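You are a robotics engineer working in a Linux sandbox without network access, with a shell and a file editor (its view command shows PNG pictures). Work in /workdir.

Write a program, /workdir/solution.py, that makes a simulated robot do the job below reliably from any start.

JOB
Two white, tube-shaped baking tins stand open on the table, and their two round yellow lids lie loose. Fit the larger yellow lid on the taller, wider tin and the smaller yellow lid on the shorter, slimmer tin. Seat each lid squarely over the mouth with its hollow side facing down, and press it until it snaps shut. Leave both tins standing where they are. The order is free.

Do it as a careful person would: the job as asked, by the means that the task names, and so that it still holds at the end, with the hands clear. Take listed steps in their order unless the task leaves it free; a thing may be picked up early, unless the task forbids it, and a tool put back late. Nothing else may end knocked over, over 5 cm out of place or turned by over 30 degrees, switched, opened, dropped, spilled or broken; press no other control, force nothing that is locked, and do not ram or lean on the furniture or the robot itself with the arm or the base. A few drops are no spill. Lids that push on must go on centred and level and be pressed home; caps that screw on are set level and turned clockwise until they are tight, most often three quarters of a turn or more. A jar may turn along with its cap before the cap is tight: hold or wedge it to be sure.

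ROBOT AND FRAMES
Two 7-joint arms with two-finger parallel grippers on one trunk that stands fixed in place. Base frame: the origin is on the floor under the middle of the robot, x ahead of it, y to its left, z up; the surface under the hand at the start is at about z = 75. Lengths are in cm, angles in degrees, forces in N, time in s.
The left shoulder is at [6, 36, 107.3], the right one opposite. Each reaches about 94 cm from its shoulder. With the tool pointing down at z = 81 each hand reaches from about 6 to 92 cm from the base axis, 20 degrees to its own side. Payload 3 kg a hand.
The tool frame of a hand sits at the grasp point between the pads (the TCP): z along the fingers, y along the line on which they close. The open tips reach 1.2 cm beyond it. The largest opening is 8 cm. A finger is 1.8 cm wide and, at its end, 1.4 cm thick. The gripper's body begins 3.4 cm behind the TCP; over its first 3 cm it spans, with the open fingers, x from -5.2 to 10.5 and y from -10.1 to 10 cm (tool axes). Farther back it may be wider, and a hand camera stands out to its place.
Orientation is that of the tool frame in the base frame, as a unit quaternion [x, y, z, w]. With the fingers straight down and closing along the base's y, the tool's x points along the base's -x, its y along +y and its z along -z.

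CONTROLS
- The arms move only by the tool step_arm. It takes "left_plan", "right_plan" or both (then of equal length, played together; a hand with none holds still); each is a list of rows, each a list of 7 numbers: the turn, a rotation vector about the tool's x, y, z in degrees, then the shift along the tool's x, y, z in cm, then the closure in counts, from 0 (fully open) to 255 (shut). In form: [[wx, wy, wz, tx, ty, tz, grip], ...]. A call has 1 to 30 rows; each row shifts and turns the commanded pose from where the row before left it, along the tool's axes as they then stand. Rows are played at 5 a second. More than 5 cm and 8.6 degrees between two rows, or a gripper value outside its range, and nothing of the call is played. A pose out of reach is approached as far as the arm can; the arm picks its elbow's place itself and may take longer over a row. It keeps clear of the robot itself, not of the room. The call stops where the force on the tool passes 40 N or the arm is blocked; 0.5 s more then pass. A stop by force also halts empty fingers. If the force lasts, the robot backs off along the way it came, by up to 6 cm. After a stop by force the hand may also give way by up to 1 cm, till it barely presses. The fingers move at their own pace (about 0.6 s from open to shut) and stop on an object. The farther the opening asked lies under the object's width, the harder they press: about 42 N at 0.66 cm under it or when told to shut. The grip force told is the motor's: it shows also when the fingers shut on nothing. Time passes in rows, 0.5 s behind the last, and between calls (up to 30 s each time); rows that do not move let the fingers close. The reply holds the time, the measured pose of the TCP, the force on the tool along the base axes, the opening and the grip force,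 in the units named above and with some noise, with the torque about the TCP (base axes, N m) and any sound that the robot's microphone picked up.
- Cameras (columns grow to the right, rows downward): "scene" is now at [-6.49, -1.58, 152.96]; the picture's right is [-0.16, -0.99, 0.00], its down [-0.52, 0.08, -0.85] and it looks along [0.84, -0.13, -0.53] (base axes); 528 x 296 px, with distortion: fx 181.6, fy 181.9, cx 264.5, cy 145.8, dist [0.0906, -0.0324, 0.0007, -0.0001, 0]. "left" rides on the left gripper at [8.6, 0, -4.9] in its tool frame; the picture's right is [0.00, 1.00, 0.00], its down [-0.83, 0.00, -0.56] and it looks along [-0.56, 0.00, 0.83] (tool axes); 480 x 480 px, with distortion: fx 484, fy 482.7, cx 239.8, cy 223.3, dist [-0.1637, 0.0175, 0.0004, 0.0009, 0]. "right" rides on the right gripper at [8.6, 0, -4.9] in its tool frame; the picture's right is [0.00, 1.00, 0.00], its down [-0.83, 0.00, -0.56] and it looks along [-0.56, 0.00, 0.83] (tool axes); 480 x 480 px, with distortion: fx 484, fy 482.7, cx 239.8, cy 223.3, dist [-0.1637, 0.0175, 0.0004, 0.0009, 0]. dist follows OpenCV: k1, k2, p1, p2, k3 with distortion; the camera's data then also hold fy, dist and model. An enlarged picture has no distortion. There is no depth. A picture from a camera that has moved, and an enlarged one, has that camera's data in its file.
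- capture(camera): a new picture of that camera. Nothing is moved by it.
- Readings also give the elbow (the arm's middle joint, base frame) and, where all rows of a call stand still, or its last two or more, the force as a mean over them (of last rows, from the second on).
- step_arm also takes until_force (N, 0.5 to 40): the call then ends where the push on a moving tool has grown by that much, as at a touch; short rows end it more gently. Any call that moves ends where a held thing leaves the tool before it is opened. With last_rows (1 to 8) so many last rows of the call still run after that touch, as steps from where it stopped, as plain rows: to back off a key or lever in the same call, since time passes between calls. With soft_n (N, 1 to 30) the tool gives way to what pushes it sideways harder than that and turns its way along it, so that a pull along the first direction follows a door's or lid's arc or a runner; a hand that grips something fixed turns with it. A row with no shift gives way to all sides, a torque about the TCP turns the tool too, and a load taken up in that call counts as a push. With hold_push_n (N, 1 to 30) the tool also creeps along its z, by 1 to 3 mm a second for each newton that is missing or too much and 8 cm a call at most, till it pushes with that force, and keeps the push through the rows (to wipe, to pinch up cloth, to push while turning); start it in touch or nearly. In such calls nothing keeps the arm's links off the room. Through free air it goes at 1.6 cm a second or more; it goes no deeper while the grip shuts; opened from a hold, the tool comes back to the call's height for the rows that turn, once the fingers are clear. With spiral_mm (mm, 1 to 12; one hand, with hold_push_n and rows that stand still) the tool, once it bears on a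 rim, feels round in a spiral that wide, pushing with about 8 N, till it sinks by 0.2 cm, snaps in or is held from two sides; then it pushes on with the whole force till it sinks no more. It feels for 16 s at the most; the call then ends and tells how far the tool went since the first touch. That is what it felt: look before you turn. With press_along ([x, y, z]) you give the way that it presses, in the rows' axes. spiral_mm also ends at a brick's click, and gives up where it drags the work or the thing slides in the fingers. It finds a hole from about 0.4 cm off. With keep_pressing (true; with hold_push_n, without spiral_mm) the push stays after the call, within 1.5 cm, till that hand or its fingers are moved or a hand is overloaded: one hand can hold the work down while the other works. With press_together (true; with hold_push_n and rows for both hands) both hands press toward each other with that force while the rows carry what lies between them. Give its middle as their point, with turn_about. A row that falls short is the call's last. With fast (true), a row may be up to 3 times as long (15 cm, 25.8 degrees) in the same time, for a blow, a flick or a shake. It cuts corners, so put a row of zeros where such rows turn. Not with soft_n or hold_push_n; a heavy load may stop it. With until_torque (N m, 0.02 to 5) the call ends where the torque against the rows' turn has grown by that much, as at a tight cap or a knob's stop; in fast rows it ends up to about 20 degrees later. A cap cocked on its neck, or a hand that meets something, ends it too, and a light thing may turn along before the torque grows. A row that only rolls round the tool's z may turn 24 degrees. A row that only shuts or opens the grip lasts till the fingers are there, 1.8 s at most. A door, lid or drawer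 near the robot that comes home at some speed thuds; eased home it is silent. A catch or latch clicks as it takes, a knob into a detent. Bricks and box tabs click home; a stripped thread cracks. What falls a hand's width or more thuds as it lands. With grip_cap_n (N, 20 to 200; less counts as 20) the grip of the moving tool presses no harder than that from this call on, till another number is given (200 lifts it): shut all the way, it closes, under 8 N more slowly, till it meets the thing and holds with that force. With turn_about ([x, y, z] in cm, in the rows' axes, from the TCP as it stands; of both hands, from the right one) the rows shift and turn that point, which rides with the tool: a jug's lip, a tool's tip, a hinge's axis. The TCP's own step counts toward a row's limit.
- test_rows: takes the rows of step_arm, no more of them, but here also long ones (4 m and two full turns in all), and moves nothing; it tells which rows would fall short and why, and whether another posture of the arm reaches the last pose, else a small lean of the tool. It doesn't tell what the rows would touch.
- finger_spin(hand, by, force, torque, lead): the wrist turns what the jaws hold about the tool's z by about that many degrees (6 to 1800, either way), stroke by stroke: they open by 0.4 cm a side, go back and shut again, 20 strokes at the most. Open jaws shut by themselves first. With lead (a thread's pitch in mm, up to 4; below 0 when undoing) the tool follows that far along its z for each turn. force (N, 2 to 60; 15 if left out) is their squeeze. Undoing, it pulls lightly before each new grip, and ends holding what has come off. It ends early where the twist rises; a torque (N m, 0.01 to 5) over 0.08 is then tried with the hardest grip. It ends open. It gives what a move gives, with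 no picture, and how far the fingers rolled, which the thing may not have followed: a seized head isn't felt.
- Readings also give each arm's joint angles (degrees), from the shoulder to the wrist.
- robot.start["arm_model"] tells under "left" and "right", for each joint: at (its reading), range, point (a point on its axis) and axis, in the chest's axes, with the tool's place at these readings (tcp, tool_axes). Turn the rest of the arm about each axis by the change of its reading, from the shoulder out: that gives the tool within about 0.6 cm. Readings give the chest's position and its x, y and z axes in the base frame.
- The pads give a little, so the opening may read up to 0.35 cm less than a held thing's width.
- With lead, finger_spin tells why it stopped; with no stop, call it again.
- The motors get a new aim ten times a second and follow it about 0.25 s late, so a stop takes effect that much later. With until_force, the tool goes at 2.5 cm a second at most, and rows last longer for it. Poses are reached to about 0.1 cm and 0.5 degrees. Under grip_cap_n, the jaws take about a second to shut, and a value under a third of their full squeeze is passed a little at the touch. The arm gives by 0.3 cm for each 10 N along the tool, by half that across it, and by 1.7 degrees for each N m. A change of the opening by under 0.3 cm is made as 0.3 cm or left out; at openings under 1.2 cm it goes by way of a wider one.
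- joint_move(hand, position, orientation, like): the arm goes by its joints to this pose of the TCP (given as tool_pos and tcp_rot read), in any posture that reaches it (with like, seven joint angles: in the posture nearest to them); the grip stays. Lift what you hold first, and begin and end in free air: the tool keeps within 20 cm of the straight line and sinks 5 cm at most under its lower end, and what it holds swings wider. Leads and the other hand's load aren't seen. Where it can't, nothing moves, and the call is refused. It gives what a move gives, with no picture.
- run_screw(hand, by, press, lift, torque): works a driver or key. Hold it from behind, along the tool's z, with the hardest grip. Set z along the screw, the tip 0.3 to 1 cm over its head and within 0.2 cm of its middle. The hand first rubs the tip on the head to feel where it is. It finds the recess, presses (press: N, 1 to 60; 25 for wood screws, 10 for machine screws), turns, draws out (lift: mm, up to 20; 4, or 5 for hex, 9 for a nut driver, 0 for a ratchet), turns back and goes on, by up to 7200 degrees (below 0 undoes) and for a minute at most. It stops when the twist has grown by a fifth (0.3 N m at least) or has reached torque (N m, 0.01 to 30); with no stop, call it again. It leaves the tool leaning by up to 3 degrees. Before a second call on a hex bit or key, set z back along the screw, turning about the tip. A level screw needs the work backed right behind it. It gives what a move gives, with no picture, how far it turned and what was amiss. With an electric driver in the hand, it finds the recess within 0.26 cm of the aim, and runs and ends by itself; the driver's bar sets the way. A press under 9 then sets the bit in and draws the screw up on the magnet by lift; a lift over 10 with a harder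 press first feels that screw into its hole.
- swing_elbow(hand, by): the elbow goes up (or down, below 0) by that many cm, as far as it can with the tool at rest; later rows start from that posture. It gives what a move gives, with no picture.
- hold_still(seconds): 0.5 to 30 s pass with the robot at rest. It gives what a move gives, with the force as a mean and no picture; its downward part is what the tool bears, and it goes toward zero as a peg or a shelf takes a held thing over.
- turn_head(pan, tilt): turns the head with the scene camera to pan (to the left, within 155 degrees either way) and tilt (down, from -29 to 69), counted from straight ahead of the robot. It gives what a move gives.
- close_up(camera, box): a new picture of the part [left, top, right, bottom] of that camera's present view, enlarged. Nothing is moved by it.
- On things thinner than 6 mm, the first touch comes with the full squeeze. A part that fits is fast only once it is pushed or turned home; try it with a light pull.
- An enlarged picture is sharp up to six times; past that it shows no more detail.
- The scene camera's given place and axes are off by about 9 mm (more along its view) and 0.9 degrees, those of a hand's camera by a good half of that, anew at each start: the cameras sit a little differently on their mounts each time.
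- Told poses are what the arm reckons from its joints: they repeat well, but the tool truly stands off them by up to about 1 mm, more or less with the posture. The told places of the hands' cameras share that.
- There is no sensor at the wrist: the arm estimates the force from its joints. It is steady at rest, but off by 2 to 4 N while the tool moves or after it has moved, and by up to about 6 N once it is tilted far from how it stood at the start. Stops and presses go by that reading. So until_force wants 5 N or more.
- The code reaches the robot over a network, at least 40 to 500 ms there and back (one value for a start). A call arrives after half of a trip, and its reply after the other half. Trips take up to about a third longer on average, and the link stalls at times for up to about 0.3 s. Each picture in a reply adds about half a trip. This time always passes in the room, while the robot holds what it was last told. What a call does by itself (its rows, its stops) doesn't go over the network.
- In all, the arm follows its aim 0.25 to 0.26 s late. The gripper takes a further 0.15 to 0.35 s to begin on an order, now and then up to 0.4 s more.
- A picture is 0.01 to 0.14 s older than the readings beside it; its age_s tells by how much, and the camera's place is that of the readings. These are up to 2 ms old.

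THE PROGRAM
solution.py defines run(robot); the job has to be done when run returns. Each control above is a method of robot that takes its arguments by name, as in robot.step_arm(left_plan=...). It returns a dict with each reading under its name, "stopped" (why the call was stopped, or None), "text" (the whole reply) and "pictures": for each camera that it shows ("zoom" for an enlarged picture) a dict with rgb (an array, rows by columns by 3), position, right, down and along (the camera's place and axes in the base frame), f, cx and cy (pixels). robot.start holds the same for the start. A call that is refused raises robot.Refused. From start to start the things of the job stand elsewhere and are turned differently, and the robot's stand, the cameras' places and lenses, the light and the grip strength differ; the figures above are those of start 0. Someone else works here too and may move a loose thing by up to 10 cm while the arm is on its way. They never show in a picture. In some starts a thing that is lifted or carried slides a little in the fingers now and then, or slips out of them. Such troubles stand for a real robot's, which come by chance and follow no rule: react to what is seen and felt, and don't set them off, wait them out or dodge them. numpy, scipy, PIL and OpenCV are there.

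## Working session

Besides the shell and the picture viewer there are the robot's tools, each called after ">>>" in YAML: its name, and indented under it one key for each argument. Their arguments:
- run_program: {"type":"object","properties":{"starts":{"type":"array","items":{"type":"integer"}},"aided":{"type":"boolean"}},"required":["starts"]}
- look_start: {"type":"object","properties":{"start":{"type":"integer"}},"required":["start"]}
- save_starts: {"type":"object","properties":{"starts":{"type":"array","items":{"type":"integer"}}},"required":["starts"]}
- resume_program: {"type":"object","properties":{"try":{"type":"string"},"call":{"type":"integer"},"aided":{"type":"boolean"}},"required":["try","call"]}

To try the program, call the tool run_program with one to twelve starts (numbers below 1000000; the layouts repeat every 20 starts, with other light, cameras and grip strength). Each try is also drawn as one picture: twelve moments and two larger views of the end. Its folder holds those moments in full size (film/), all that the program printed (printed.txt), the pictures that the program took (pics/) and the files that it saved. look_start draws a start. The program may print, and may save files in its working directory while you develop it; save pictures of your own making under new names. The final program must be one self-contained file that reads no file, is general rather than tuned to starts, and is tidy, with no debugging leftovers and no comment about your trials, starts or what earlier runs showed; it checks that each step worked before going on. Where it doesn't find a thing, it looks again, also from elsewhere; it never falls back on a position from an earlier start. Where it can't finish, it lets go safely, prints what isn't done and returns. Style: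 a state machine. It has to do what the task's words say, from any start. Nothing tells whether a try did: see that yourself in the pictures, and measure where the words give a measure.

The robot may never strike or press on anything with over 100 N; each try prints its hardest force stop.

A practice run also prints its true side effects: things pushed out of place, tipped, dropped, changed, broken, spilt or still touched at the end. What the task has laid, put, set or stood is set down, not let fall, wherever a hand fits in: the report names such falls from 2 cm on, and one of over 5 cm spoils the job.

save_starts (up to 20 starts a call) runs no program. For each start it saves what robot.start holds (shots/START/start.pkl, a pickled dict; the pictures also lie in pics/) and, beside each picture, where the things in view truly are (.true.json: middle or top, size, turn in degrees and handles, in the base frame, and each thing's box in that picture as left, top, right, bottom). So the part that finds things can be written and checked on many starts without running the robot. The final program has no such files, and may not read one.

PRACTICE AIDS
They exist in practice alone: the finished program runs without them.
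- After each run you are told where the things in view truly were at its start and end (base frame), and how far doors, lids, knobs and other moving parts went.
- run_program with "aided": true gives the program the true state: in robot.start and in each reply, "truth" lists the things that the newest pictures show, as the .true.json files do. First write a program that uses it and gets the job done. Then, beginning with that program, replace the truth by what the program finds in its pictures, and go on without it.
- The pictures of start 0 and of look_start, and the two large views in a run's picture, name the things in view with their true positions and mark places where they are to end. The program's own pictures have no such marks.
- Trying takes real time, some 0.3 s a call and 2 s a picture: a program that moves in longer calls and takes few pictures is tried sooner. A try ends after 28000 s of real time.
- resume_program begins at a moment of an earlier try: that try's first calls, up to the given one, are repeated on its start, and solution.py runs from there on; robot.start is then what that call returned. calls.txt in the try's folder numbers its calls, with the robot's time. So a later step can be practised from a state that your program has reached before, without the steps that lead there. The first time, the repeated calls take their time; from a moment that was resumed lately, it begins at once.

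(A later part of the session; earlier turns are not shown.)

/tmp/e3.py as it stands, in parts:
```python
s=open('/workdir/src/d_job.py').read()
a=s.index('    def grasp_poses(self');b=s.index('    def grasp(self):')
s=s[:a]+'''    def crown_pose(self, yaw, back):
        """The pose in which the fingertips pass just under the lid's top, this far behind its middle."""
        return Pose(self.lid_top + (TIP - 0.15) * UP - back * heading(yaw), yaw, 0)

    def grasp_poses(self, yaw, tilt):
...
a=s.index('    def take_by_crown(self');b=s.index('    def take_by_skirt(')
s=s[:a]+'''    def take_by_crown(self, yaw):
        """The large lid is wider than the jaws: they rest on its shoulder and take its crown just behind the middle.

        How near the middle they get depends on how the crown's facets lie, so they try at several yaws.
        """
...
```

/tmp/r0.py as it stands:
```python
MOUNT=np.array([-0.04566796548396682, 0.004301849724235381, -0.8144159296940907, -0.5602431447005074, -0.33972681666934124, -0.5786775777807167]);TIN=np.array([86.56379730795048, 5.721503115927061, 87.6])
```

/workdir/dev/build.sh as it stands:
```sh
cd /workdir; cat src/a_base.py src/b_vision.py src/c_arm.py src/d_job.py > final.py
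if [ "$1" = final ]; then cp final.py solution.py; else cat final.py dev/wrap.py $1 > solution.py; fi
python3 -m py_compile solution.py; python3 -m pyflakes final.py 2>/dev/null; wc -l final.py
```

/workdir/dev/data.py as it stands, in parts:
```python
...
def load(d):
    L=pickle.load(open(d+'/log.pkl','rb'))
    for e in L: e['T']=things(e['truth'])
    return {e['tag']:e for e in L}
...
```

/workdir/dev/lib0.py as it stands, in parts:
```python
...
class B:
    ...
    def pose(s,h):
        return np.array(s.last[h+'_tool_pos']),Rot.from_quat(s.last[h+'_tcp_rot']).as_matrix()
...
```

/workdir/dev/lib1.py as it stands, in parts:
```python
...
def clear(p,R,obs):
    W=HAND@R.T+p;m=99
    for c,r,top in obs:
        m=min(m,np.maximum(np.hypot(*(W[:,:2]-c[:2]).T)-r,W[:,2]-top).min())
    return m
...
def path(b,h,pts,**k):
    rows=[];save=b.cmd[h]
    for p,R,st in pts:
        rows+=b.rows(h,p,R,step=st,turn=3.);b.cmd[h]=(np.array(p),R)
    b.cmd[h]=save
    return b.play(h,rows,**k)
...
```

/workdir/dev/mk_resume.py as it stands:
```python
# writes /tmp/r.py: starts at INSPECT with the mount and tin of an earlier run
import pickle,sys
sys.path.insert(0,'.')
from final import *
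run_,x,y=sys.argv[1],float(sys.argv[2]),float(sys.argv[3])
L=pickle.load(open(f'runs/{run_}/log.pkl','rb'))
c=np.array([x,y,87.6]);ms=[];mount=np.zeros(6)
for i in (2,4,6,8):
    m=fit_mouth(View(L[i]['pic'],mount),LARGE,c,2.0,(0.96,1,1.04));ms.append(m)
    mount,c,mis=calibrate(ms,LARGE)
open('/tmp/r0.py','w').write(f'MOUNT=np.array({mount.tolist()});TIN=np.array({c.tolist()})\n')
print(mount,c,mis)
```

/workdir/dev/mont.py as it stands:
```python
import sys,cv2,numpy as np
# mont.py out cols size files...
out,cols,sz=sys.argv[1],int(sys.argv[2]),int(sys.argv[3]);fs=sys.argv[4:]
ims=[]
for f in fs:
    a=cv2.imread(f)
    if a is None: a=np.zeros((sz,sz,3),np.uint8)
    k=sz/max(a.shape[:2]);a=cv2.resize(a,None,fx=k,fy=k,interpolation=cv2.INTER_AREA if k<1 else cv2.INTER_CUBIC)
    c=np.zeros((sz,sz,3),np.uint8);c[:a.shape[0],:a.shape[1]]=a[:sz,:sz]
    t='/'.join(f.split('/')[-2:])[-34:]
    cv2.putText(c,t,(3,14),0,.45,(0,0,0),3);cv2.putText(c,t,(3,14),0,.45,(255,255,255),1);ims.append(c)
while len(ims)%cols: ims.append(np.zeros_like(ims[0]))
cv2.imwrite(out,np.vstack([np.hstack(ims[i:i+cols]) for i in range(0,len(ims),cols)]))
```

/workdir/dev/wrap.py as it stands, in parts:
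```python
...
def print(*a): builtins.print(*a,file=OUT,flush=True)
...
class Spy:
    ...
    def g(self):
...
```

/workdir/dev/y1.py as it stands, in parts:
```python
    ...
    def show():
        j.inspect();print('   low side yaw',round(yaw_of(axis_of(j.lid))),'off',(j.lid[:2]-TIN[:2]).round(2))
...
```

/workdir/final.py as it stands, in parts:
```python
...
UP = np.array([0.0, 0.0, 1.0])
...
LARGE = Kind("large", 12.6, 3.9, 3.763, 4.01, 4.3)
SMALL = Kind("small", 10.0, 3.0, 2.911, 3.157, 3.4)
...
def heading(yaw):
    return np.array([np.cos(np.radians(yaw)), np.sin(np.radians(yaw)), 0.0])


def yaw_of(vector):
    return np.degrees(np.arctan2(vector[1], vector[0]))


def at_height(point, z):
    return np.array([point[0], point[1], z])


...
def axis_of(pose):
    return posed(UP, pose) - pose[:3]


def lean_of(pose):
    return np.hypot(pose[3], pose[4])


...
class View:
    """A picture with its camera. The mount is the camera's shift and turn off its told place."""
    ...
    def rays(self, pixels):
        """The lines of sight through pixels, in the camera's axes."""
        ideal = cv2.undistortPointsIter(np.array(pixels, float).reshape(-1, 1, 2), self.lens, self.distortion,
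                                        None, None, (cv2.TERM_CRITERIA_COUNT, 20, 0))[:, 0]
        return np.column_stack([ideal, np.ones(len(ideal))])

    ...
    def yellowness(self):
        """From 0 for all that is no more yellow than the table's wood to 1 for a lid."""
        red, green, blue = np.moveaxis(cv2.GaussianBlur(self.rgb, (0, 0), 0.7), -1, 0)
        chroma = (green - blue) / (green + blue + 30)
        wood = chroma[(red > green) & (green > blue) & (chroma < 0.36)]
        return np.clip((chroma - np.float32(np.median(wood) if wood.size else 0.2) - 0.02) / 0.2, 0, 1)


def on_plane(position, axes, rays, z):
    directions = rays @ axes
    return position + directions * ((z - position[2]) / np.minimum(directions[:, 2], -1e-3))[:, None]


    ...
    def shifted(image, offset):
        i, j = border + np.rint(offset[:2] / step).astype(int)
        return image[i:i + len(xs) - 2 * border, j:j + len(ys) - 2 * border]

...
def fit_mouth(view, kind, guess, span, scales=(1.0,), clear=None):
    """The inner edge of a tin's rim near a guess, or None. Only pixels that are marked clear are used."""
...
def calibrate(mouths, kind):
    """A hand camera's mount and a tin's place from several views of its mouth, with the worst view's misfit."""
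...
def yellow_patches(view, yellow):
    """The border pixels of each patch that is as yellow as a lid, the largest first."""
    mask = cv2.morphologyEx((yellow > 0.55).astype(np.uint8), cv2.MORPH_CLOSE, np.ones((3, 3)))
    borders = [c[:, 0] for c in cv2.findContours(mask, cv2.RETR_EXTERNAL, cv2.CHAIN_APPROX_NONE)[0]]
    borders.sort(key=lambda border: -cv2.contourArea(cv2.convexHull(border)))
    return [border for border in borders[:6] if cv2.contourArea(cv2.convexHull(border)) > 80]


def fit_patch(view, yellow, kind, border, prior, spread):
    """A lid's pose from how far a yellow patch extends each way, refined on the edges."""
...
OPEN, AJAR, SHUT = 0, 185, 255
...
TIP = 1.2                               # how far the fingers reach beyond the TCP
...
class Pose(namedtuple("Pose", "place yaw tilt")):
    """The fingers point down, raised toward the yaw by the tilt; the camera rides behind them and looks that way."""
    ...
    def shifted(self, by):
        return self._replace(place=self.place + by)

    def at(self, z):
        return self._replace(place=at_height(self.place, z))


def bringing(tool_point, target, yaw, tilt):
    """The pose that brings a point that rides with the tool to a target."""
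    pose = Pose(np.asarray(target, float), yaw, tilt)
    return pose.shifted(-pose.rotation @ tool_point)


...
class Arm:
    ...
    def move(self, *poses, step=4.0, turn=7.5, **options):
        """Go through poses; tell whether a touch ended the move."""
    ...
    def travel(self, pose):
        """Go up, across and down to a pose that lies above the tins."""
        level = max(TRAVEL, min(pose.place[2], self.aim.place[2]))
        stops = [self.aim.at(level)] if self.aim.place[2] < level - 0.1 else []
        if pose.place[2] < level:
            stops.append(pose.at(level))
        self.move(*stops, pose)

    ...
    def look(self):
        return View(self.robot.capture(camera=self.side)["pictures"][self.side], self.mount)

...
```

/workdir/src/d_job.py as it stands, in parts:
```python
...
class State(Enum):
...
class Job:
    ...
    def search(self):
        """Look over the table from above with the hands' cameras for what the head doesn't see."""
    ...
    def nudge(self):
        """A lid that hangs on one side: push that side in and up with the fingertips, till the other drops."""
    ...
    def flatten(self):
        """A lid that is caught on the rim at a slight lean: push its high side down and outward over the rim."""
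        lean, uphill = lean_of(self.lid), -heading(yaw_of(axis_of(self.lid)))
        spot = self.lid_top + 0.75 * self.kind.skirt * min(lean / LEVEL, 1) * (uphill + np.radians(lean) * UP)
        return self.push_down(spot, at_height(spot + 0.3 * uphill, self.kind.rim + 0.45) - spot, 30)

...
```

```bash
cd /workdir && d=runs/061_start306; python3 dev/mont.py /tmp/m.png 3 520 $d/33SURVEY.png $d/34MEASURE_LID.png $d/36SURVEY.png $d/37SEARCH.png $d/38SEARCH.png $d/39SEARCH.png
```

```text
(no output)
```

View /tmp/m.png

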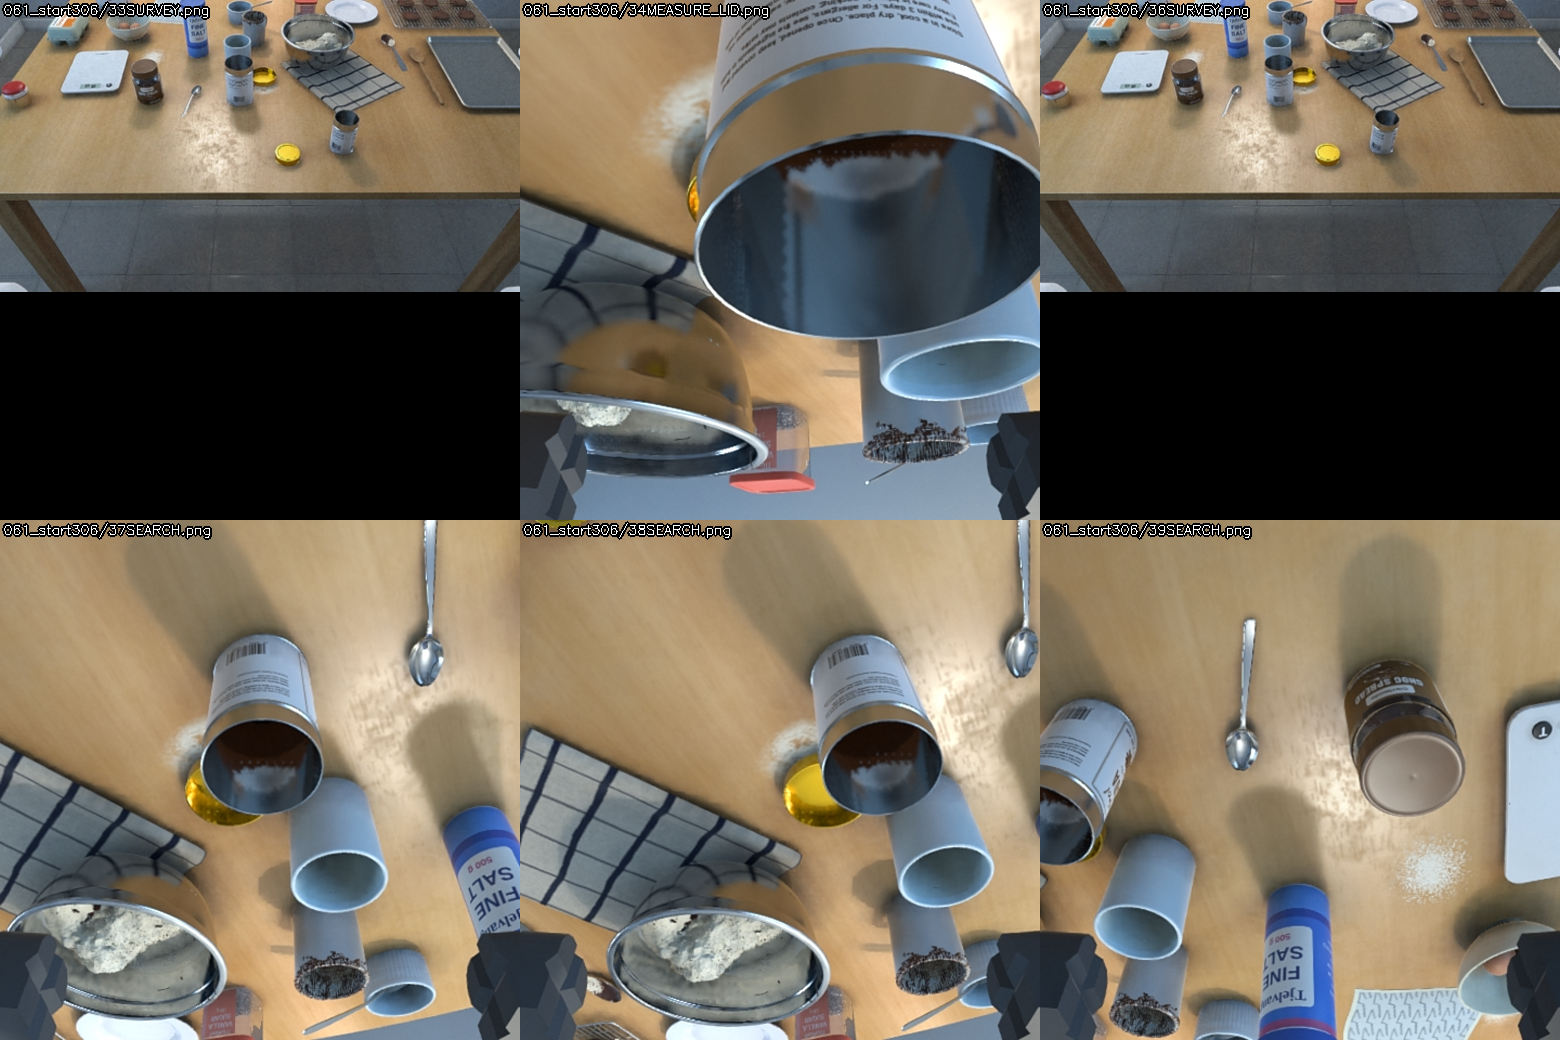

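```bash
cd /workdir && python3 - <<'E'
import glob,re
for d in sorted(glob.glob('runs/05[456]_*')+glob.glob('runs/061_*')):
    L=open(d+'/out.txt').read().split('\n');out=[];h=None
    for i,l in enumerate(L):
        m=re.search(r' ([Tt])[lr] GRASP>CARRY.*held \[ *(\S+) +(\S+) +(\S+) *\].* w(\S+) g(\S+)',l)
        if m: h=m
        m=re.search(r' ([Tt])[lr] CARRY>(\w+).*held \[ *(\S+) +(\S+) +(\S+) *\].* w(\S+) g(\S+) y(\S+) t(\S+)',l)
        if m:
            if m[2]=='None': out.append(f"{m[1]}:LOST(r{re.search(r'row (.d*)'.replace('.d',chr(92)+'d'),L[i+1])[1]} w{m[6]} g{m[7]} t{m[9]} x{h[2]})")
            else: out.append(f"{m[1]}:{float(m[3])-float(h[2]):+.2f}/{float(m[5])-float(h[4]):+.2f}")
    print(d[5:],' '.join(out))
E
```

```text
054_start200 T:-0.66/+0.17 t:-0.05/+0.23
054_start201 T:-0.14/+0.04 t:-0.01/+0.12
054_start202 T:-0.40/+0.05 t:-0.09/-0.04
054_start203 T:-0.08/+0.04 t:-0.06/+0.00
054_start204 T:LOST(r15 w7.08 g0.1 t5 x-1.5) T:LOST(r6 w7.24 g0.0 t0 x-1.64) T:LOST(r6 w7.5 g0.0 t0 x-1.66) T:-0.03/+0.10 t:+0.03/+0.68
054_start205 T:LOST(r6 w7.51 g0.0 t-0 x-1.47) T:-0.15/+0.20 t:-0.01/+0.06
054_start206 T:-0.13/+0.25 t:-0.05/+0.04
054_start207 T:-0.06/+0.21 t:-0.08/+0.15
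054_start208 T:-0.15/+0.05 t:-0.11/+0.16
054_start209 T:LOST(r6 w7.37 g0.1 t0 x-1.56) T:-0.11/+0.04 t:LOST(r7 w6.12 g0.1 t1 x0.05) t:-0.09/+0.09
055_start210 T:LOST(r11 w7.45 g32.4 t7 x-1.35) T:-0.03/+0.08 t:-0.07/+0.06
055_start211 T:-0.09/+0.04 t:-0.06/+0.00
055_start212 T:-0.59/+0.07 t:+0.00/+0.48
055_start213 T:-0.02/+0.08 t:LOST(r8 w6.12 g0.1 t1 x0.) t:-0.07/+0.05
055_start214 T:-0.09/+0.02 t:-0.09/+0.04
055_start215 T:-0.04/+0.04 t:-0.10/+0.08
055_start216 T:-0.23/+0.08 t:-0.05/+0.13
055_start217 T:LOST(r13 w7.5 g39.2 t7 x-1.55) T:LOST(r9 w7.47 g0.0 t2 x-1.52) T:-0.12/+0.05 t:+0.05/+1.17
055_start218 T:-0.13/+0.08 t:-0.12/+0.12
055_start219 T:LOST(r4 w7.39 g0.0 t0 x-1.43) T:LOST(r4 w7.49 g0.1 t0 x-1.37) T:-0.60/+0.08 t:LOST(r12 w6.14 g0.1 t6 x0.05) t:-0.10/+0.05
056_start206 T:LOST(r7 w7.44 g0.1 t1 x-1.56) T:-0.81/+0.29 t:LOST(r10 w6.16 g0.0 t4 x0.05) t:-0.02/+0.09
056_start209 T:-0.61/+0.21 t:-0.09/+0.17
056_start225 T:LOST(r5 w7.48 g0.0 t0 x-1.46) T:LOST(r4 w7.46 g0.1 t-0 x-1.54) T:LOST(r5 w7.52 g0.0 t0 x-1.49) T:-0.11/+0.12 t:LOST(r8 w6.1 g0.0 t2 x-0.06) t:LOST(r8 w6.12 g0.0 t1 x0.03) t:-0.08/+1.04
056_start226 T:-0.04/+0.18
056_start229 T:-0.16/+0.07 t:-0.06/+0.12
056_start246 T:-0.34/+0.12 t:-0.10/+0.02
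056_start249 T:-0.15/+0.10 t:-0.05/+0.02
056_start266 T:-0.36/+0.16 t:-0.08/+0.00
061_start226 T:-0.15/+0.24
061_start245 T:-0.25/+0.14
061_start246 T:LOST(r8 w7.52 g0.0 t2 x-1.41) T:-0.60/+0.20
061_start265 T:-0.18/+0.08
061_start266 T:-0.12/+0.15
061_start286 T:-0.26/+0.22
061_start306 T:LOST(r13 w7.48 g36.8 t10 x-1.61) T:LOST(r8 w7.53 g0.1 t3 x-1.74) T:LOST(r15 w7.07 g0.0 t14 x-1.49)
061_start326 T:-0.17/+0.07
```

```bash
cd /workdir && grep -E "FLATTEN>|NUDGE>" runs/061_start246/out.txt | head -8; python3 dev/mk_resume.py 061_start246 86.7 5.7; cat > /tmp/r1.py <<'E'
def script(j,a,show,high):
    play=Arm.play
    def p(s,rows,**o):
        aim=s.aim;r=play(s,rows,**o)
        print('     aim',aim.place,round(aim.yaw),round(aim.tilt),'err',s.place-aim.place,s.reply['left_force'],r)
        return r
    show()
    Arm.play=p
    j.visits[State.NUDGE]=2;j.nudge()
    Arm.play=play
    show()
    Arm.play=p
    j.flatten()
    Arm.play=play
    show()
E
bash dev/build.sh "/tmp/r0.py dev/y1.py /tmp/r1.py"; sed -n '112,113p' runs/061_start246/calls.txt
```

```text
107/35 Tl NUDGE>INSPECT
115/37 Tl FLATTEN>INSPECT
123/39 Tl NUDGE>INSPECT
131/41 Tl FLATTEN>INSPECT
139/43 Tl NUDGE>INSPECT
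147/45 Tl NUDGE>INSPECT
155/47 Tl FLATTEN>INSPECT
163/49 Tl NUDGE>INSPECT
[-0.07233358 -0.140327   -0.72355908 -0.80599368 -0.26654685 -0.61544484] [86.55413151  5.73744772 87.6       ] 0.04516741884725972
1325 final.py
112 156.7 s step_arm
113 158.2 s step_arm
```

>>> resume_program:
  try: "061_start246"
  call: 112

```text
start 246: the program ran to its end; ended at 179 s after 19 calls; force stops 1, the hardest at 40 N; side effects: none; picture: runs/062_start246/film.png
truly, at the start (base frame, cm): cocoa tin middle [86.7, 5.7, 81.3], turned 149.0 degrees; empty baking powder tin middle [66.6, -21.2, 80.0], turned 109.0 degrees; lid middle [65.0, 21.0, 75.9], turned -90.0 degrees; lid middle [87.0, 32.0, 85.3], turned -80.0 degrees; lid middle [63.0, -7.0, 75.9], turned -90.0 degrees; choc spread jar middle [87.0, 32.0, 80.5], turned -80.0 degrees; teaspoon middle [85.0, 20.0, 75.7], turned -15.0 degrees
truly, at the end (base frame, cm): cocoa tin middle [86.7, 5.7, 81.3], turned 150.0 degrees; empty baking powder tin middle [66.6, -21.2, 80.0], turned 109.0 degrees; lid middle [86.6, 5.6, 88.1], turned -86.0 degrees; lid middle [87.0, 32.0, 85.3], turned -80.0 degrees; teaspoon middle [85.0, 20.0, 75.7], turned -15.0 degrees; mug middle [103.9, 6.3, 79.8], turned -20.0 degrees; choc spread jar middle [87.0, 32.0, 80.5], turned -80.0 degrees; lid middle [63.0, -7.0, 75.9], turned -90.0 degrees; salt drum middle [111.4, 20.5, 84.0], turned -65.0 degrees; steel mixing bowl middle [107.6, -18.5, 80.2], turned -90.0 degrees; chocolate-smeared mug middle [119.5, 0.8, 79.8], turned -39.0 degrees
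```

```bash
cd /workdir && cat runs/062_start246/out.txt | cut -c1-150; d=runs/062_start246; python3 dev/mont.py /tmp/m.png 3 520 $d/01INSPECT.png $d/03INSPECT.png $d/05INSPECT.png
```

```text
0/2 Tl INSPECT>FLATTEN lid [86.47  5.75 88.02] 8
   low side yaw 172 off [-0.08  0.02]
     aim [80.69  6.6  92.6 ] -8 6 err [ 0.01 -0.07  0.06] [-0.3, -1.3, -0.6] False
     aim [80.69  6.6  87.89] -8 6 err [-0.04 -0.07 -0.06] [-1.2, 0.1, -1.1] False
     aim [81.81  6.43 89.29] -8 6 err [ 0.02 -0.03 -0.05] [-1.3, 1.1, -1.2] False
     aim [81.01  6.55 89.29] -8 6 err [ 0.01 -0.03  0.02] [0.8, -0.3, -1.0] False
3/2 Tl NUDGE>INSPECT
8/4 Tl INSPECT>FLATTEN lid [86.47  5.74 88.01] 8
   low side yaw 176 off [-0.08  0.01]
     aim [89.5   5.54 94.29] -20 34 err [ 0.03 -0.07  0.02] [0.3, -1.0, -1.3] False
     aim [89.5   5.54 91.29] -20 34 err [ 0.02  0.   -0.1 ] [0.2, -0.8, -3.3] False
     aim [89.8   5.52 89.52] -20 34 err [ 0.21 -0.01  1.29] [-1.6, 2.4, 15.2] False
     aim [89.5   5.54 91.29] -20 34 err [ 0.08 -0.01 -0.07] [0.7, 0.2, -1.5] False
11/4 Tl FLATTEN>INSPECT
16/6 Tl INSPECT>FLATTEN lid [86.47  5.72 87.99] 8
   low side yaw -177 off [-0.08 -0.02]
```

View /tmp/m.png

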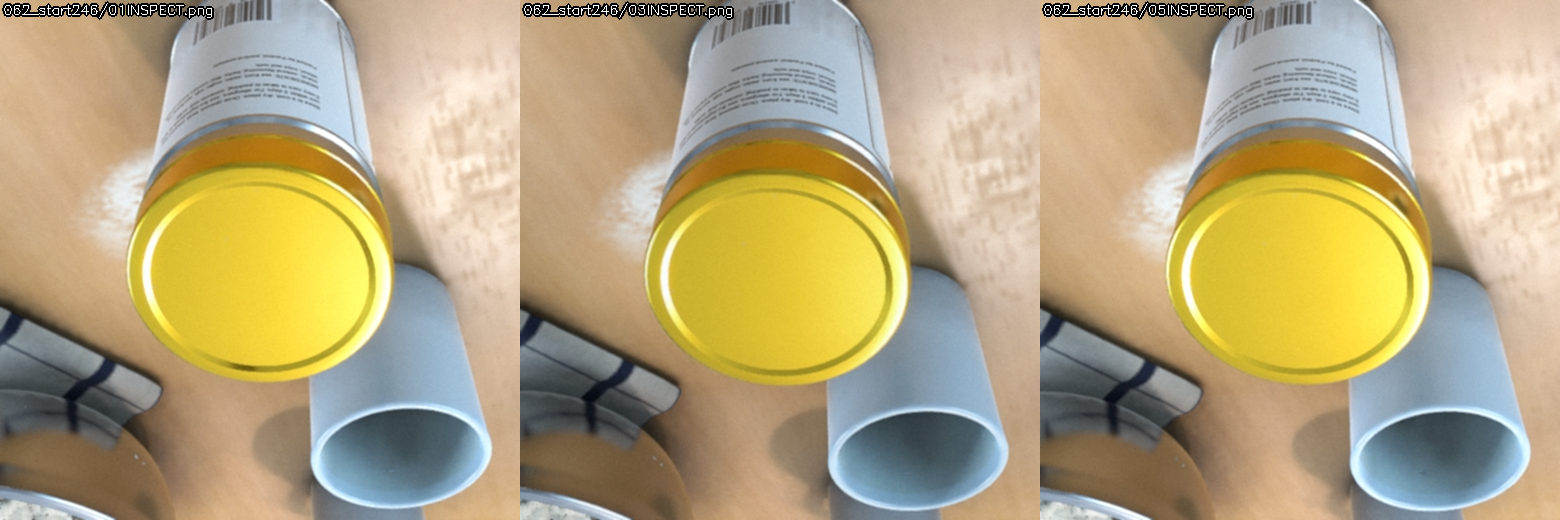

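```bash
cd /workdir && cat > /tmp/r1.py <<'E'
def script(j,a,show,high):
    sp=j.robot
    def tr(tag):
        sp.T.clear();a.look();L=sp.T.get('L');T=sp.T.get('T')
        print(tag,'tcp',a.place,'lid',L and (L['centre'],L['tilt'],L['yaw'],L['foot_top_z']),'tin',T and (T['centre'],T['tilt'],T['yaw']),a.reply['left_force'])
    show();tr('start')
    a.closure=SHUT
    p=Pose(np.array([80.69,6.6,87.89]),-8.0,6.0)
    a.travel(p.at(92.6));a.move(p,step=0.5);tr('down')
    for k in (0.5,0.7,0.9):
        a.move(p.shifted(k*heading(-8)),step=0.15);tr(f'in {k}')
    for k in range(1,8):
        a.move(p.shifted((0.9+0.03*k)*heading(-8)+0.2*k*UP),step=0.15);tr(f'up {0.2*k:.1f}')
    a.move(a.aim.shifted(-0.8*heading(-8)));tr('back')
E
bash dev/build.sh "/tmp/r0.py dev/y1.py /tmp/r1.py"
```

```text
1325 final.py
```

>>> resume_program:
  try: "061_start246"
  call: 112
  aided: true

```text
start 246: the program ran to its end; ended at 176 s after 29 calls; force stops 0; side effects: none; picture: runs/063_start246/film.png
truly, at the start (base frame, cm): cocoa tin middle [86.7, 5.7, 81.3], turned 149.0 degrees; empty baking powder tin middle [66.6, -21.2, 80.0], turned 109.0 degrees; lid middle [65.0, 21.0, 75.9], turned -90.0 degrees; lid middle [87.0, 32.0, 85.3], turned -80.0 degrees; lid middle [63.0, -7.0, 75.9], turned -90.0 degrees; choc spread jar middle [87.0, 32.0, 80.5], turned -80.0 degrees; teaspoon middle [85.0, 20.0, 75.7], turned -15.0 degrees
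truly, at the end (base frame, cm): cocoa tin middle [86.7, 5.7, 81.3], turned 149.0 degrees; empty baking powder tin middle [66.6, -21.2, 80.0], turned 109.0 degrees; lid middle [86.6, 5.6, 88.1], turned -87.0 degrees; teaspoon middle [85.0, 20.0, 75.7], turned -15.0 degrees; mug middle [103.9, 6.3, 79.8], turned -20.0 degrees; lid middle [63.0, -7.0, 75.9], turned -90.0 degrees; lid middle [87.0, 32.0, 85.3], turned -80.0 degrees; choc spread jar middle [87.0, 32.0, 80.5], turned -80.0 degrees; salt drum middle [111.4, 20.5, 84.0], turned -65.0 degrees; steel mixing bowl middle [107.6, -18.5, 80.2], turned -90.0 degrees; checked tea towel middle [97.9, -25.7, 75.2], its own corners [[92.0, -44.5, 75.1], [91.9, -44.4, 75.3], [117.4, -28.5, 75.3], [117.5, -28.6, 75.1]], 51% lying open; chocolate-smeared mug middle [119.5, 0.8, 79.8], turned -39.0 degrees
```

```bash
cd /workdir && cat runs/063_start246/out.txt | cut -c1-170
```

```text
0/2 Tl INSPECT>FLATTEN lid [86.45  5.74 88.02] 8 e[-0.15  0.04 -0.08] 7
   low side yaw 172 off [-0.11  0.01]
start tcp [ 80.73   7.86 102.48] lid ([86.6, 5.7, 88.1], 7, -87.0, [86.6, 89.5]) tin ([86.7, 5.7, 81.3], 0, 149.0) [-0.9, 0.7, -0.4]
down tcp [80.64  6.57 87.84] lid ([86.6, 5.7, 88.1], 7, -87.0, [86.6, 89.5]) tin ([86.7, 5.7, 81.3], 0, 149.0) [-1.9, 0.8, -1.2]
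in 0.5 tcp [81.12  6.56 87.85] lid ([86.6, 5.7, 88.1], 7, -87.0, [86.6, 89.5]) tin ([86.7, 5.7, 81.3], 0, 149.0) [-0.5, 0.0, -0.8]
in 0.7 tcp [81.32  6.5  87.84] lid ([86.6, 5.7, 88.1], 7, -87.0, [86.6, 89.5]) tin ([86.7, 5.7, 81.3], 0, 149.0) [1.7, 0.0, 1.0]
in 0.9 tcp [81.52  6.5  87.85] lid ([86.6, 5.7, 88.1], 7, -87.0, [86.7, 89.5]) tin ([86.7, 5.7, 81.3], 0, 149.0) [-0.8, 0.3, 0.7]
up 0.2 tcp [81.64  6.5  88.1 ] lid ([86.7, 5.7, 88.1], 6, -87.0, [86.8, 89.5]) tin ([86.8, 5.7, 81.3], 1, 149.0) [0.7, 1.3, -0.7]
up 0.4 tcp [81.62  6.48 88.32] lid ([86.7, 5.7, 88.1], 6, -87.0, [86.7, 89.5]) tin ([86.8, 5.7, 81.3], 1, 149.0) [-0.3, 0.0, 0.0]
up 0.6 tcp [81.66  6.5  88.45] lid ([86.8, 5.6, 88.1], 6, -87.0, [86.7, 89.5]) tin ([86.8, 5.7, 81.4], 1, 149.0) [-1.5, 0.6, -1.0]
up 0.8 tcp [81.65  6.49 88.7 ] lid ([86.8, 5.7, 88.1], 6, -87.0, [86.7, 89.5]) tin ([86.8, 5.7, 81.4], 1, 149.0) [-3.6, -0.5, -0.8]
up 1.0 tcp [81.72  6.42 88.9 ] lid ([86.9, 5.7, 88.2], 5, -87.0, [86.8, 89.5]) tin ([86.9, 5.7, 81.4], 1, 149.0) [0.5, -0.6, -1.1]
up 1.2 tcp [81.76  6.41 89.09] lid ([87.0, 5.7, 88.2], 5, -87.0, [86.8, 89.5]) tin ([86.9, 5.7, 81.4], 2, 149.0) [-1.5, 0.0, -1.8]
up 1.4 tcp [81.8   6.43 89.31] lid ([87.0, 5.7, 88.2], 5, -87.0, [86.8, 89.5]) tin ([86.9, 5.7, 81.4], 2, 149.0) [-1.9, 0.0, -2.3]
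back tcp [80.99  6.56 89.31] lid ([86.6, 5.6, 88.1], 7, -87.0, [86.6, 89.6]) tin ([86.7, 5.7, 81.3], 0, 149.0) [-0.9, -1.1, -1.1]
```

```bash
cd /workdir && cat > /tmp/r1.py <<'E'
def script(j,a,show,high):
    sp=j.robot
    def tr(tag):
        sp.T.clear();a.look();L=sp.T.get('L');T=sp.T.get('T')
        print(tag,'tcp',a.place,'lid',L and (L['centre'],L['tilt'],L['yaw'],L['foot_top_z']),'tin',T and (T['centre'],T['tilt'],T['yaw']))
    show();tr('start')
    a.closure=SHUT
    low=heading(yaw_of(axis_of(j.lid)));yaw=yaw_of(-low);tilt=32.0
    bead=j.lid[2]-0.9-4.0*np.sin(np.radians(lean_of(j.lid)))
    def P(r,z): return bringing([-0.85,0,TIP],at_height(j.tin+r*low,z),yaw,tilt)
    z=bead-0.9
    a.travel(P(5.2,92));a.move(P(5.2,z),step=0.5);tr('down')
    for r in (3.9,3.65):
        a.move(P(r,z),step=0.15);tr(f'in {r}')
    for k in range(1,8):
        a.move(P(3.65,z+0.2*k),step=0.15);tr(f'up {0.2*k:.1f}')
        if sp.T.get('L') and sp.T['L']['foot_top_z'][0]>87.4: break
    a.move(a.aim.shifted(1.2*low),step=0.3);tr('back')
E
bash dev/build.sh "/tmp/r0.py dev/y1.py /tmp/r1.py"
```

```text
1325 final.py
```

>>> resume_program:
  try: "061_start246"
  call: 112
  aided: true

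```text
start 246: the program ran to its end; ended at 177 s after 27 calls; force stops 0; side effects: none; picture: runs/064_start246/film.png
truly, at the start (base frame, cm): cocoa tin middle [86.7, 5.7, 81.3], turned 149.0 degrees; empty baking powder tin middle [66.6, -21.2, 80.0], turned 109.0 degrees; lid middle [65.0, 21.0, 75.9], turned -90.0 degrees; lid middle [87.0, 32.0, 85.3], turned -80.0 degrees; lid middle [63.0, -7.0, 75.9], turned -90.0 degrees; choc spread jar middle [87.0, 32.0, 80.5], turned -80.0 degrees; teaspoon middle [85.0, 20.0, 75.7], turned -15.0 degrees
truly, at the end (base frame, cm): cocoa tin middle [86.7, 5.7, 81.3], turned 149.0 degrees; empty baking powder tin middle [66.6, -21.2, 80.0], turned 109.0 degrees; lid middle [86.8, 5.7, 87.9], turned -86.0 degrees; teaspoon middle [85.0, 20.0, 75.7], turned -15.0 degrees; mug middle [103.9, 6.3, 79.8], turned -20.0 degrees; lid middle [63.0, -7.0, 75.9], turned -90.0 degrees; choc spread jar middle [87.0, 32.0, 80.5], turned -80.0 degrees; salt drum middle [111.4, 20.5, 84.0], turned -65.0 degrees; salt drum lid middle [111.4, 20.5, 92.8], turned -65.0 degrees; steel mixing bowl middle [107.6, -18.5, 80.2], turned -90.0 degrees; checked tea towel middle [97.9, -25.7, 75.2], its own corners [[92.0, -44.5, 75.1], [91.9, -44.4, 75.3], [117.4, -28.5, 75.3], [117.5, -28.6, 75.1]], 51% lying open; chocolate-smeared mug middle [119.5, 0.8, 79.8], turned -39.0 degrees
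```

```bash
cd /workdir && cat runs/064_start246/out.txt | cut -c1-170
```

```text
0/2 Tl INSPECT>FLATTEN lid [86.45  5.74 88.02] 8 e[-0.15  0.04 -0.08] 7
   low side yaw 172 off [-0.11  0.01]
start tcp [ 80.73   7.86 102.48] lid ([86.6, 5.7, 88.1], 7, -87.0, [86.6, 89.5]) tin ([86.7, 5.7, 81.3], 0, 149.0)
down tcp [80.07  6.62 86.09] lid ([86.6, 5.7, 88.1], 7, -87.0, [86.6, 89.5]) tin ([86.7, 5.7, 81.3], 0, 149.0)
in 3.9 tcp [81.34  6.43 86.12] lid ([86.6, 5.7, 88.1], 7, -87.0, [86.6, 89.5]) tin ([86.7, 5.7, 81.3], 0, 149.0)
in 3.65 tcp [81.62  6.43 86.1 ] lid ([86.8, 5.7, 88.2], 6, -87.0, [86.8, 89.5]) tin ([86.8, 5.7, 81.4], 1, 149.0)
up 0.2 tcp [81.61  6.45 86.26] lid ([86.8, 5.7, 88.1], 6, -87.0, [86.8, 89.5]) tin ([86.8, 5.7, 81.4], 1, 149.0)
up 0.4 tcp [81.62  6.46 86.51] lid ([86.8, 5.7, 88.1], 6, -87.0, [86.8, 89.5]) tin ([86.8, 5.7, 81.4], 1, 149.0)
up 0.6 tcp [81.62  6.43 86.62] lid ([86.8, 5.7, 88.1], 6, -87.0, [86.8, 89.5]) tin ([86.8, 5.7, 81.4], 1, 149.0)
up 0.8 tcp [81.6   6.46 86.83] lid ([86.8, 5.7, 88.1], 7, -87.0, [86.7, 89.5]) tin ([86.8, 5.7, 81.3], 1, 149.0)
up 1.0 tcp [81.58  6.45 87.04] lid ([86.8, 5.6, 88.1], 5, -87.0, [86.7, 89.5]) tin ([86.8, 5.7, 81.3], 1, 149.0)
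up 1.2 tcp [81.64  6.45 87.21] lid ([86.9, 5.6, 88.0], 5, -86.0, [86.7, 89.3]) tin ([86.8, 5.7, 81.4], 1, 149.0)
up 1.4 tcp [81.62  6.46 87.48] lid ([87.0, 5.6, 88.0], 5, -86.0, [86.5, 89.4]) tin ([86.8, 5.7, 81.4], 1, 149.0)
back tcp [80.47  6.6  87.43] lid ([86.8, 5.7, 87.9], 4, -86.0, [86.5, 89.2]) tin ([86.7, 5.7, 81.3], 0, 149.0)
```

```bash
cd /workdir && cat > dev/w3.py <<'E'
import pickle,sys,glob
sys.path.insert(0,'.')
from final import *
np.set_printoptions(precision=2,suppress=True,linewidth=170)
for d in sys.argv[1:]:
    L=pickle.load(open(f'runs/{d}/log.pkl','rb'))
    mount={};
    for i,e in enumerate(L):
        if e['tag'].endswith('MEASURE_TIN') and not L[i-1]['tag'].endswith('MEASURE_TIN') and len(L)>i+6 and L[i+6]['tag'].endswith('MEASURE_TIN'):
            v=View(e['pic']);kind=SMALL if mount else LARGE
            c=on_plane(v.position,v.axes,v.rays([[240,200]]),kind.rim)[0];ms=[];m_=np.zeros(6)
            for k in (0,2,4,6):
                m=fit_mouth(View(L[i+k]['pic'],m_),kind,c,4.0 if k==0 else 1.5,(0.96,1,1.04))
                if m: ms.append(m);m_,c,mis=calibrate(ms,kind)
            mount[e['cam']]=m_;tin=c
        if e['tag'].endswith('INSPECT') and 'dist' not in e['pic']:
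            v=View(e['pic'],mount[e['cam']]);y=v.yellowness();b=yellow_patches(v,y)[0]
            mid,_=cv2.minEnclosingCircle(b.astype(np.float32));p=np.r_[on_plane(v.position,v.axes,v.rays([mid]),kind.rim)[0],0,0]
            f=[fit_patch(v,y,kind,b,p,[3,3,2/3,l,l]) for l in (0.5,12)]
            print(d,e['tag'],kind.name,*[f'| {x.pose[:3]} {lean_of(x.pose):4.1f} {x.support:.2f}' for x in f])
E
python3 dev/w3.py 061_start286 061_start226 055_start211 055_start215 055_start216 054_start203 054_start209
```

```text
061_start286 18INSPECT large | [86.55  5.9  87.69]  0.2 0.52 | [86.49  5.82 87.89] 15.8 0.62
061_start286 20INSPECT large | [86.58  5.93 87.67]  0.2 0.51 | [86.5   5.86 87.92] 15.2 0.59
061_start286 22INSPECT large | [86.56  5.86 87.68]  0.2 0.50 | [86.51  5.79 87.91] 16.2 0.61
061_start286 24INSPECT large | [86.66  5.59 87.6 ]  0.2 0.47 | [86.66  5.52 87.79] 15.0 0.68
061_start286 26INSPECT large | [86.87  5.06 87.53]  0.2 0.44 | [86.88  5.02 87.86] 13.7 0.77
061_start286 28INSPECT large | [86.89  5.03 87.57]  0.2 0.46 | [86.9   4.96 87.75] 15.1 0.68
061_start286 30INSPECT large | [87.18  4.28 87.52]  0.2 0.43 | [87.14  4.26 87.93] 13.1 0.76
061_start286 32INSPECT large | [87.33  4.13 87.17]  0.3 0.86 | [87.37  4.12 87.11]  1.0 0.84
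061_start286 34INSPECT large | [87.37  4.11 87.03]  0.1 0.83 | [87.38  4.11 87.02]  0.2 0.84
061_start226 18INSPECT large | [86.38  5.74 88.08]  0.3 0.47 | [86.49  5.71 88.07] 14.0 0.92
061_start226 20INSPECT large | [86.88  5.58 87.77]  0.6 0.54 | [86.83  5.57 87.82]  6.6 1.00
061_start226 22INSPECT large | [87.04  5.65 87.63]  0.6 0.69 | [86.89  5.7  87.82]  5.4 0.98
061_start226 24INSPECT large | [86.87  5.68 87.16]  0.1 0.93 | [86.87  5.68 87.16]  0.2 0.93
061_start226 26INSPECT large | [86.89  5.61 87.03]  0.1 0.94 | [86.89  5.61 87.03]  0.1 0.94
055_start211 18INSPECT large | [61.43 12.53 87.19]  0.1 0.89 | [61.42 12.53 87.21]  0.3 0.89
055_start211 20INSPECT large | [61.45 12.49 87.09]  0.0 0.87 | [61.45 12.5  87.1 ]  0.2 0.87
055_start211 35INSPECT small | [ 59.46 -15.68  84.56]  0.0 0.79 | [ 59.51 -15.68  84.25]  6.6 0.70
055_start211 37INSPECT small | [ 59.53 -15.66  84.47]  0.1 0.79 | [ 59.55 -15.66  84.21]  6.8 0.72
055_start215 18INSPECT large | [56.17  4.75 87.2 ]  0.1 0.80 | [56.16  4.75 87.22]  0.4 0.81
055_start215 20INSPECT large | [56.19  4.75 87.07]  0.1 0.81 | [56.18  4.75 87.09]  0.5 0.82
055_start215 35INSPECT small | [ 52.88 -22.64  84.56]  0.1 0.82 | [ 52.96 -22.62  84.23]  5.8 0.76
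055_start215 37INSPECT small | [ 52.93 -22.61  84.43]  0.1 0.82 | [ 53.   -22.59  84.11]  6.0 0.78
055_start216 18INSPECT large | [78.81  8.71 87.2 ]  0.1 0.87 | [78.82  8.7  87.18]  0.3 0.87
055_start216 20INSPECT large | [78.85  8.69 87.07]  0.1 0.86 | [78.85  8.68 87.06]  0.3 0.86
055_start216 35INSPECT small | [ 73.75 -30.8   84.61]  0.2 0.96 | [ 73.76 -30.8   84.57]  0.8 0.96
055_start216 37INSPECT small | [ 73.76 -30.81  84.47]  0.1 0.96 | [ 73.77 -30.81  84.46]  0.4 0.96Traceback (most recent call last):
  File "/workdir/dev/w3.py", line 17, in <module>
    v=View(e['pic'],mount[e['cam']]);y=v.yellowness();b=yellow_patches(v,y)[0]
                    ~~~~~^^^^^^^^^^
KeyError: 'right'
```

```bash
cd /workdir && python3 - <<'E'
import pickle,sys
sys.path.insert(0,'.')
from final import *
out=[]
for d,i in (('061_start286',18),('055_start211',35)):
    L=pickle.load(open(f'runs/{d}/log.pkl','rb'));v=View(L[i]['pic']);y=v.yellowness()
    out+= [v.rgb[:,:,::-1],np.dstack([y*255]*3)]
cv2.imwrite('/tmp/m.png',cv2.resize(np.hstack(out).astype(np.uint8),None,fx=0.8,fy=0.8))
E
```

```text
(no output)
```

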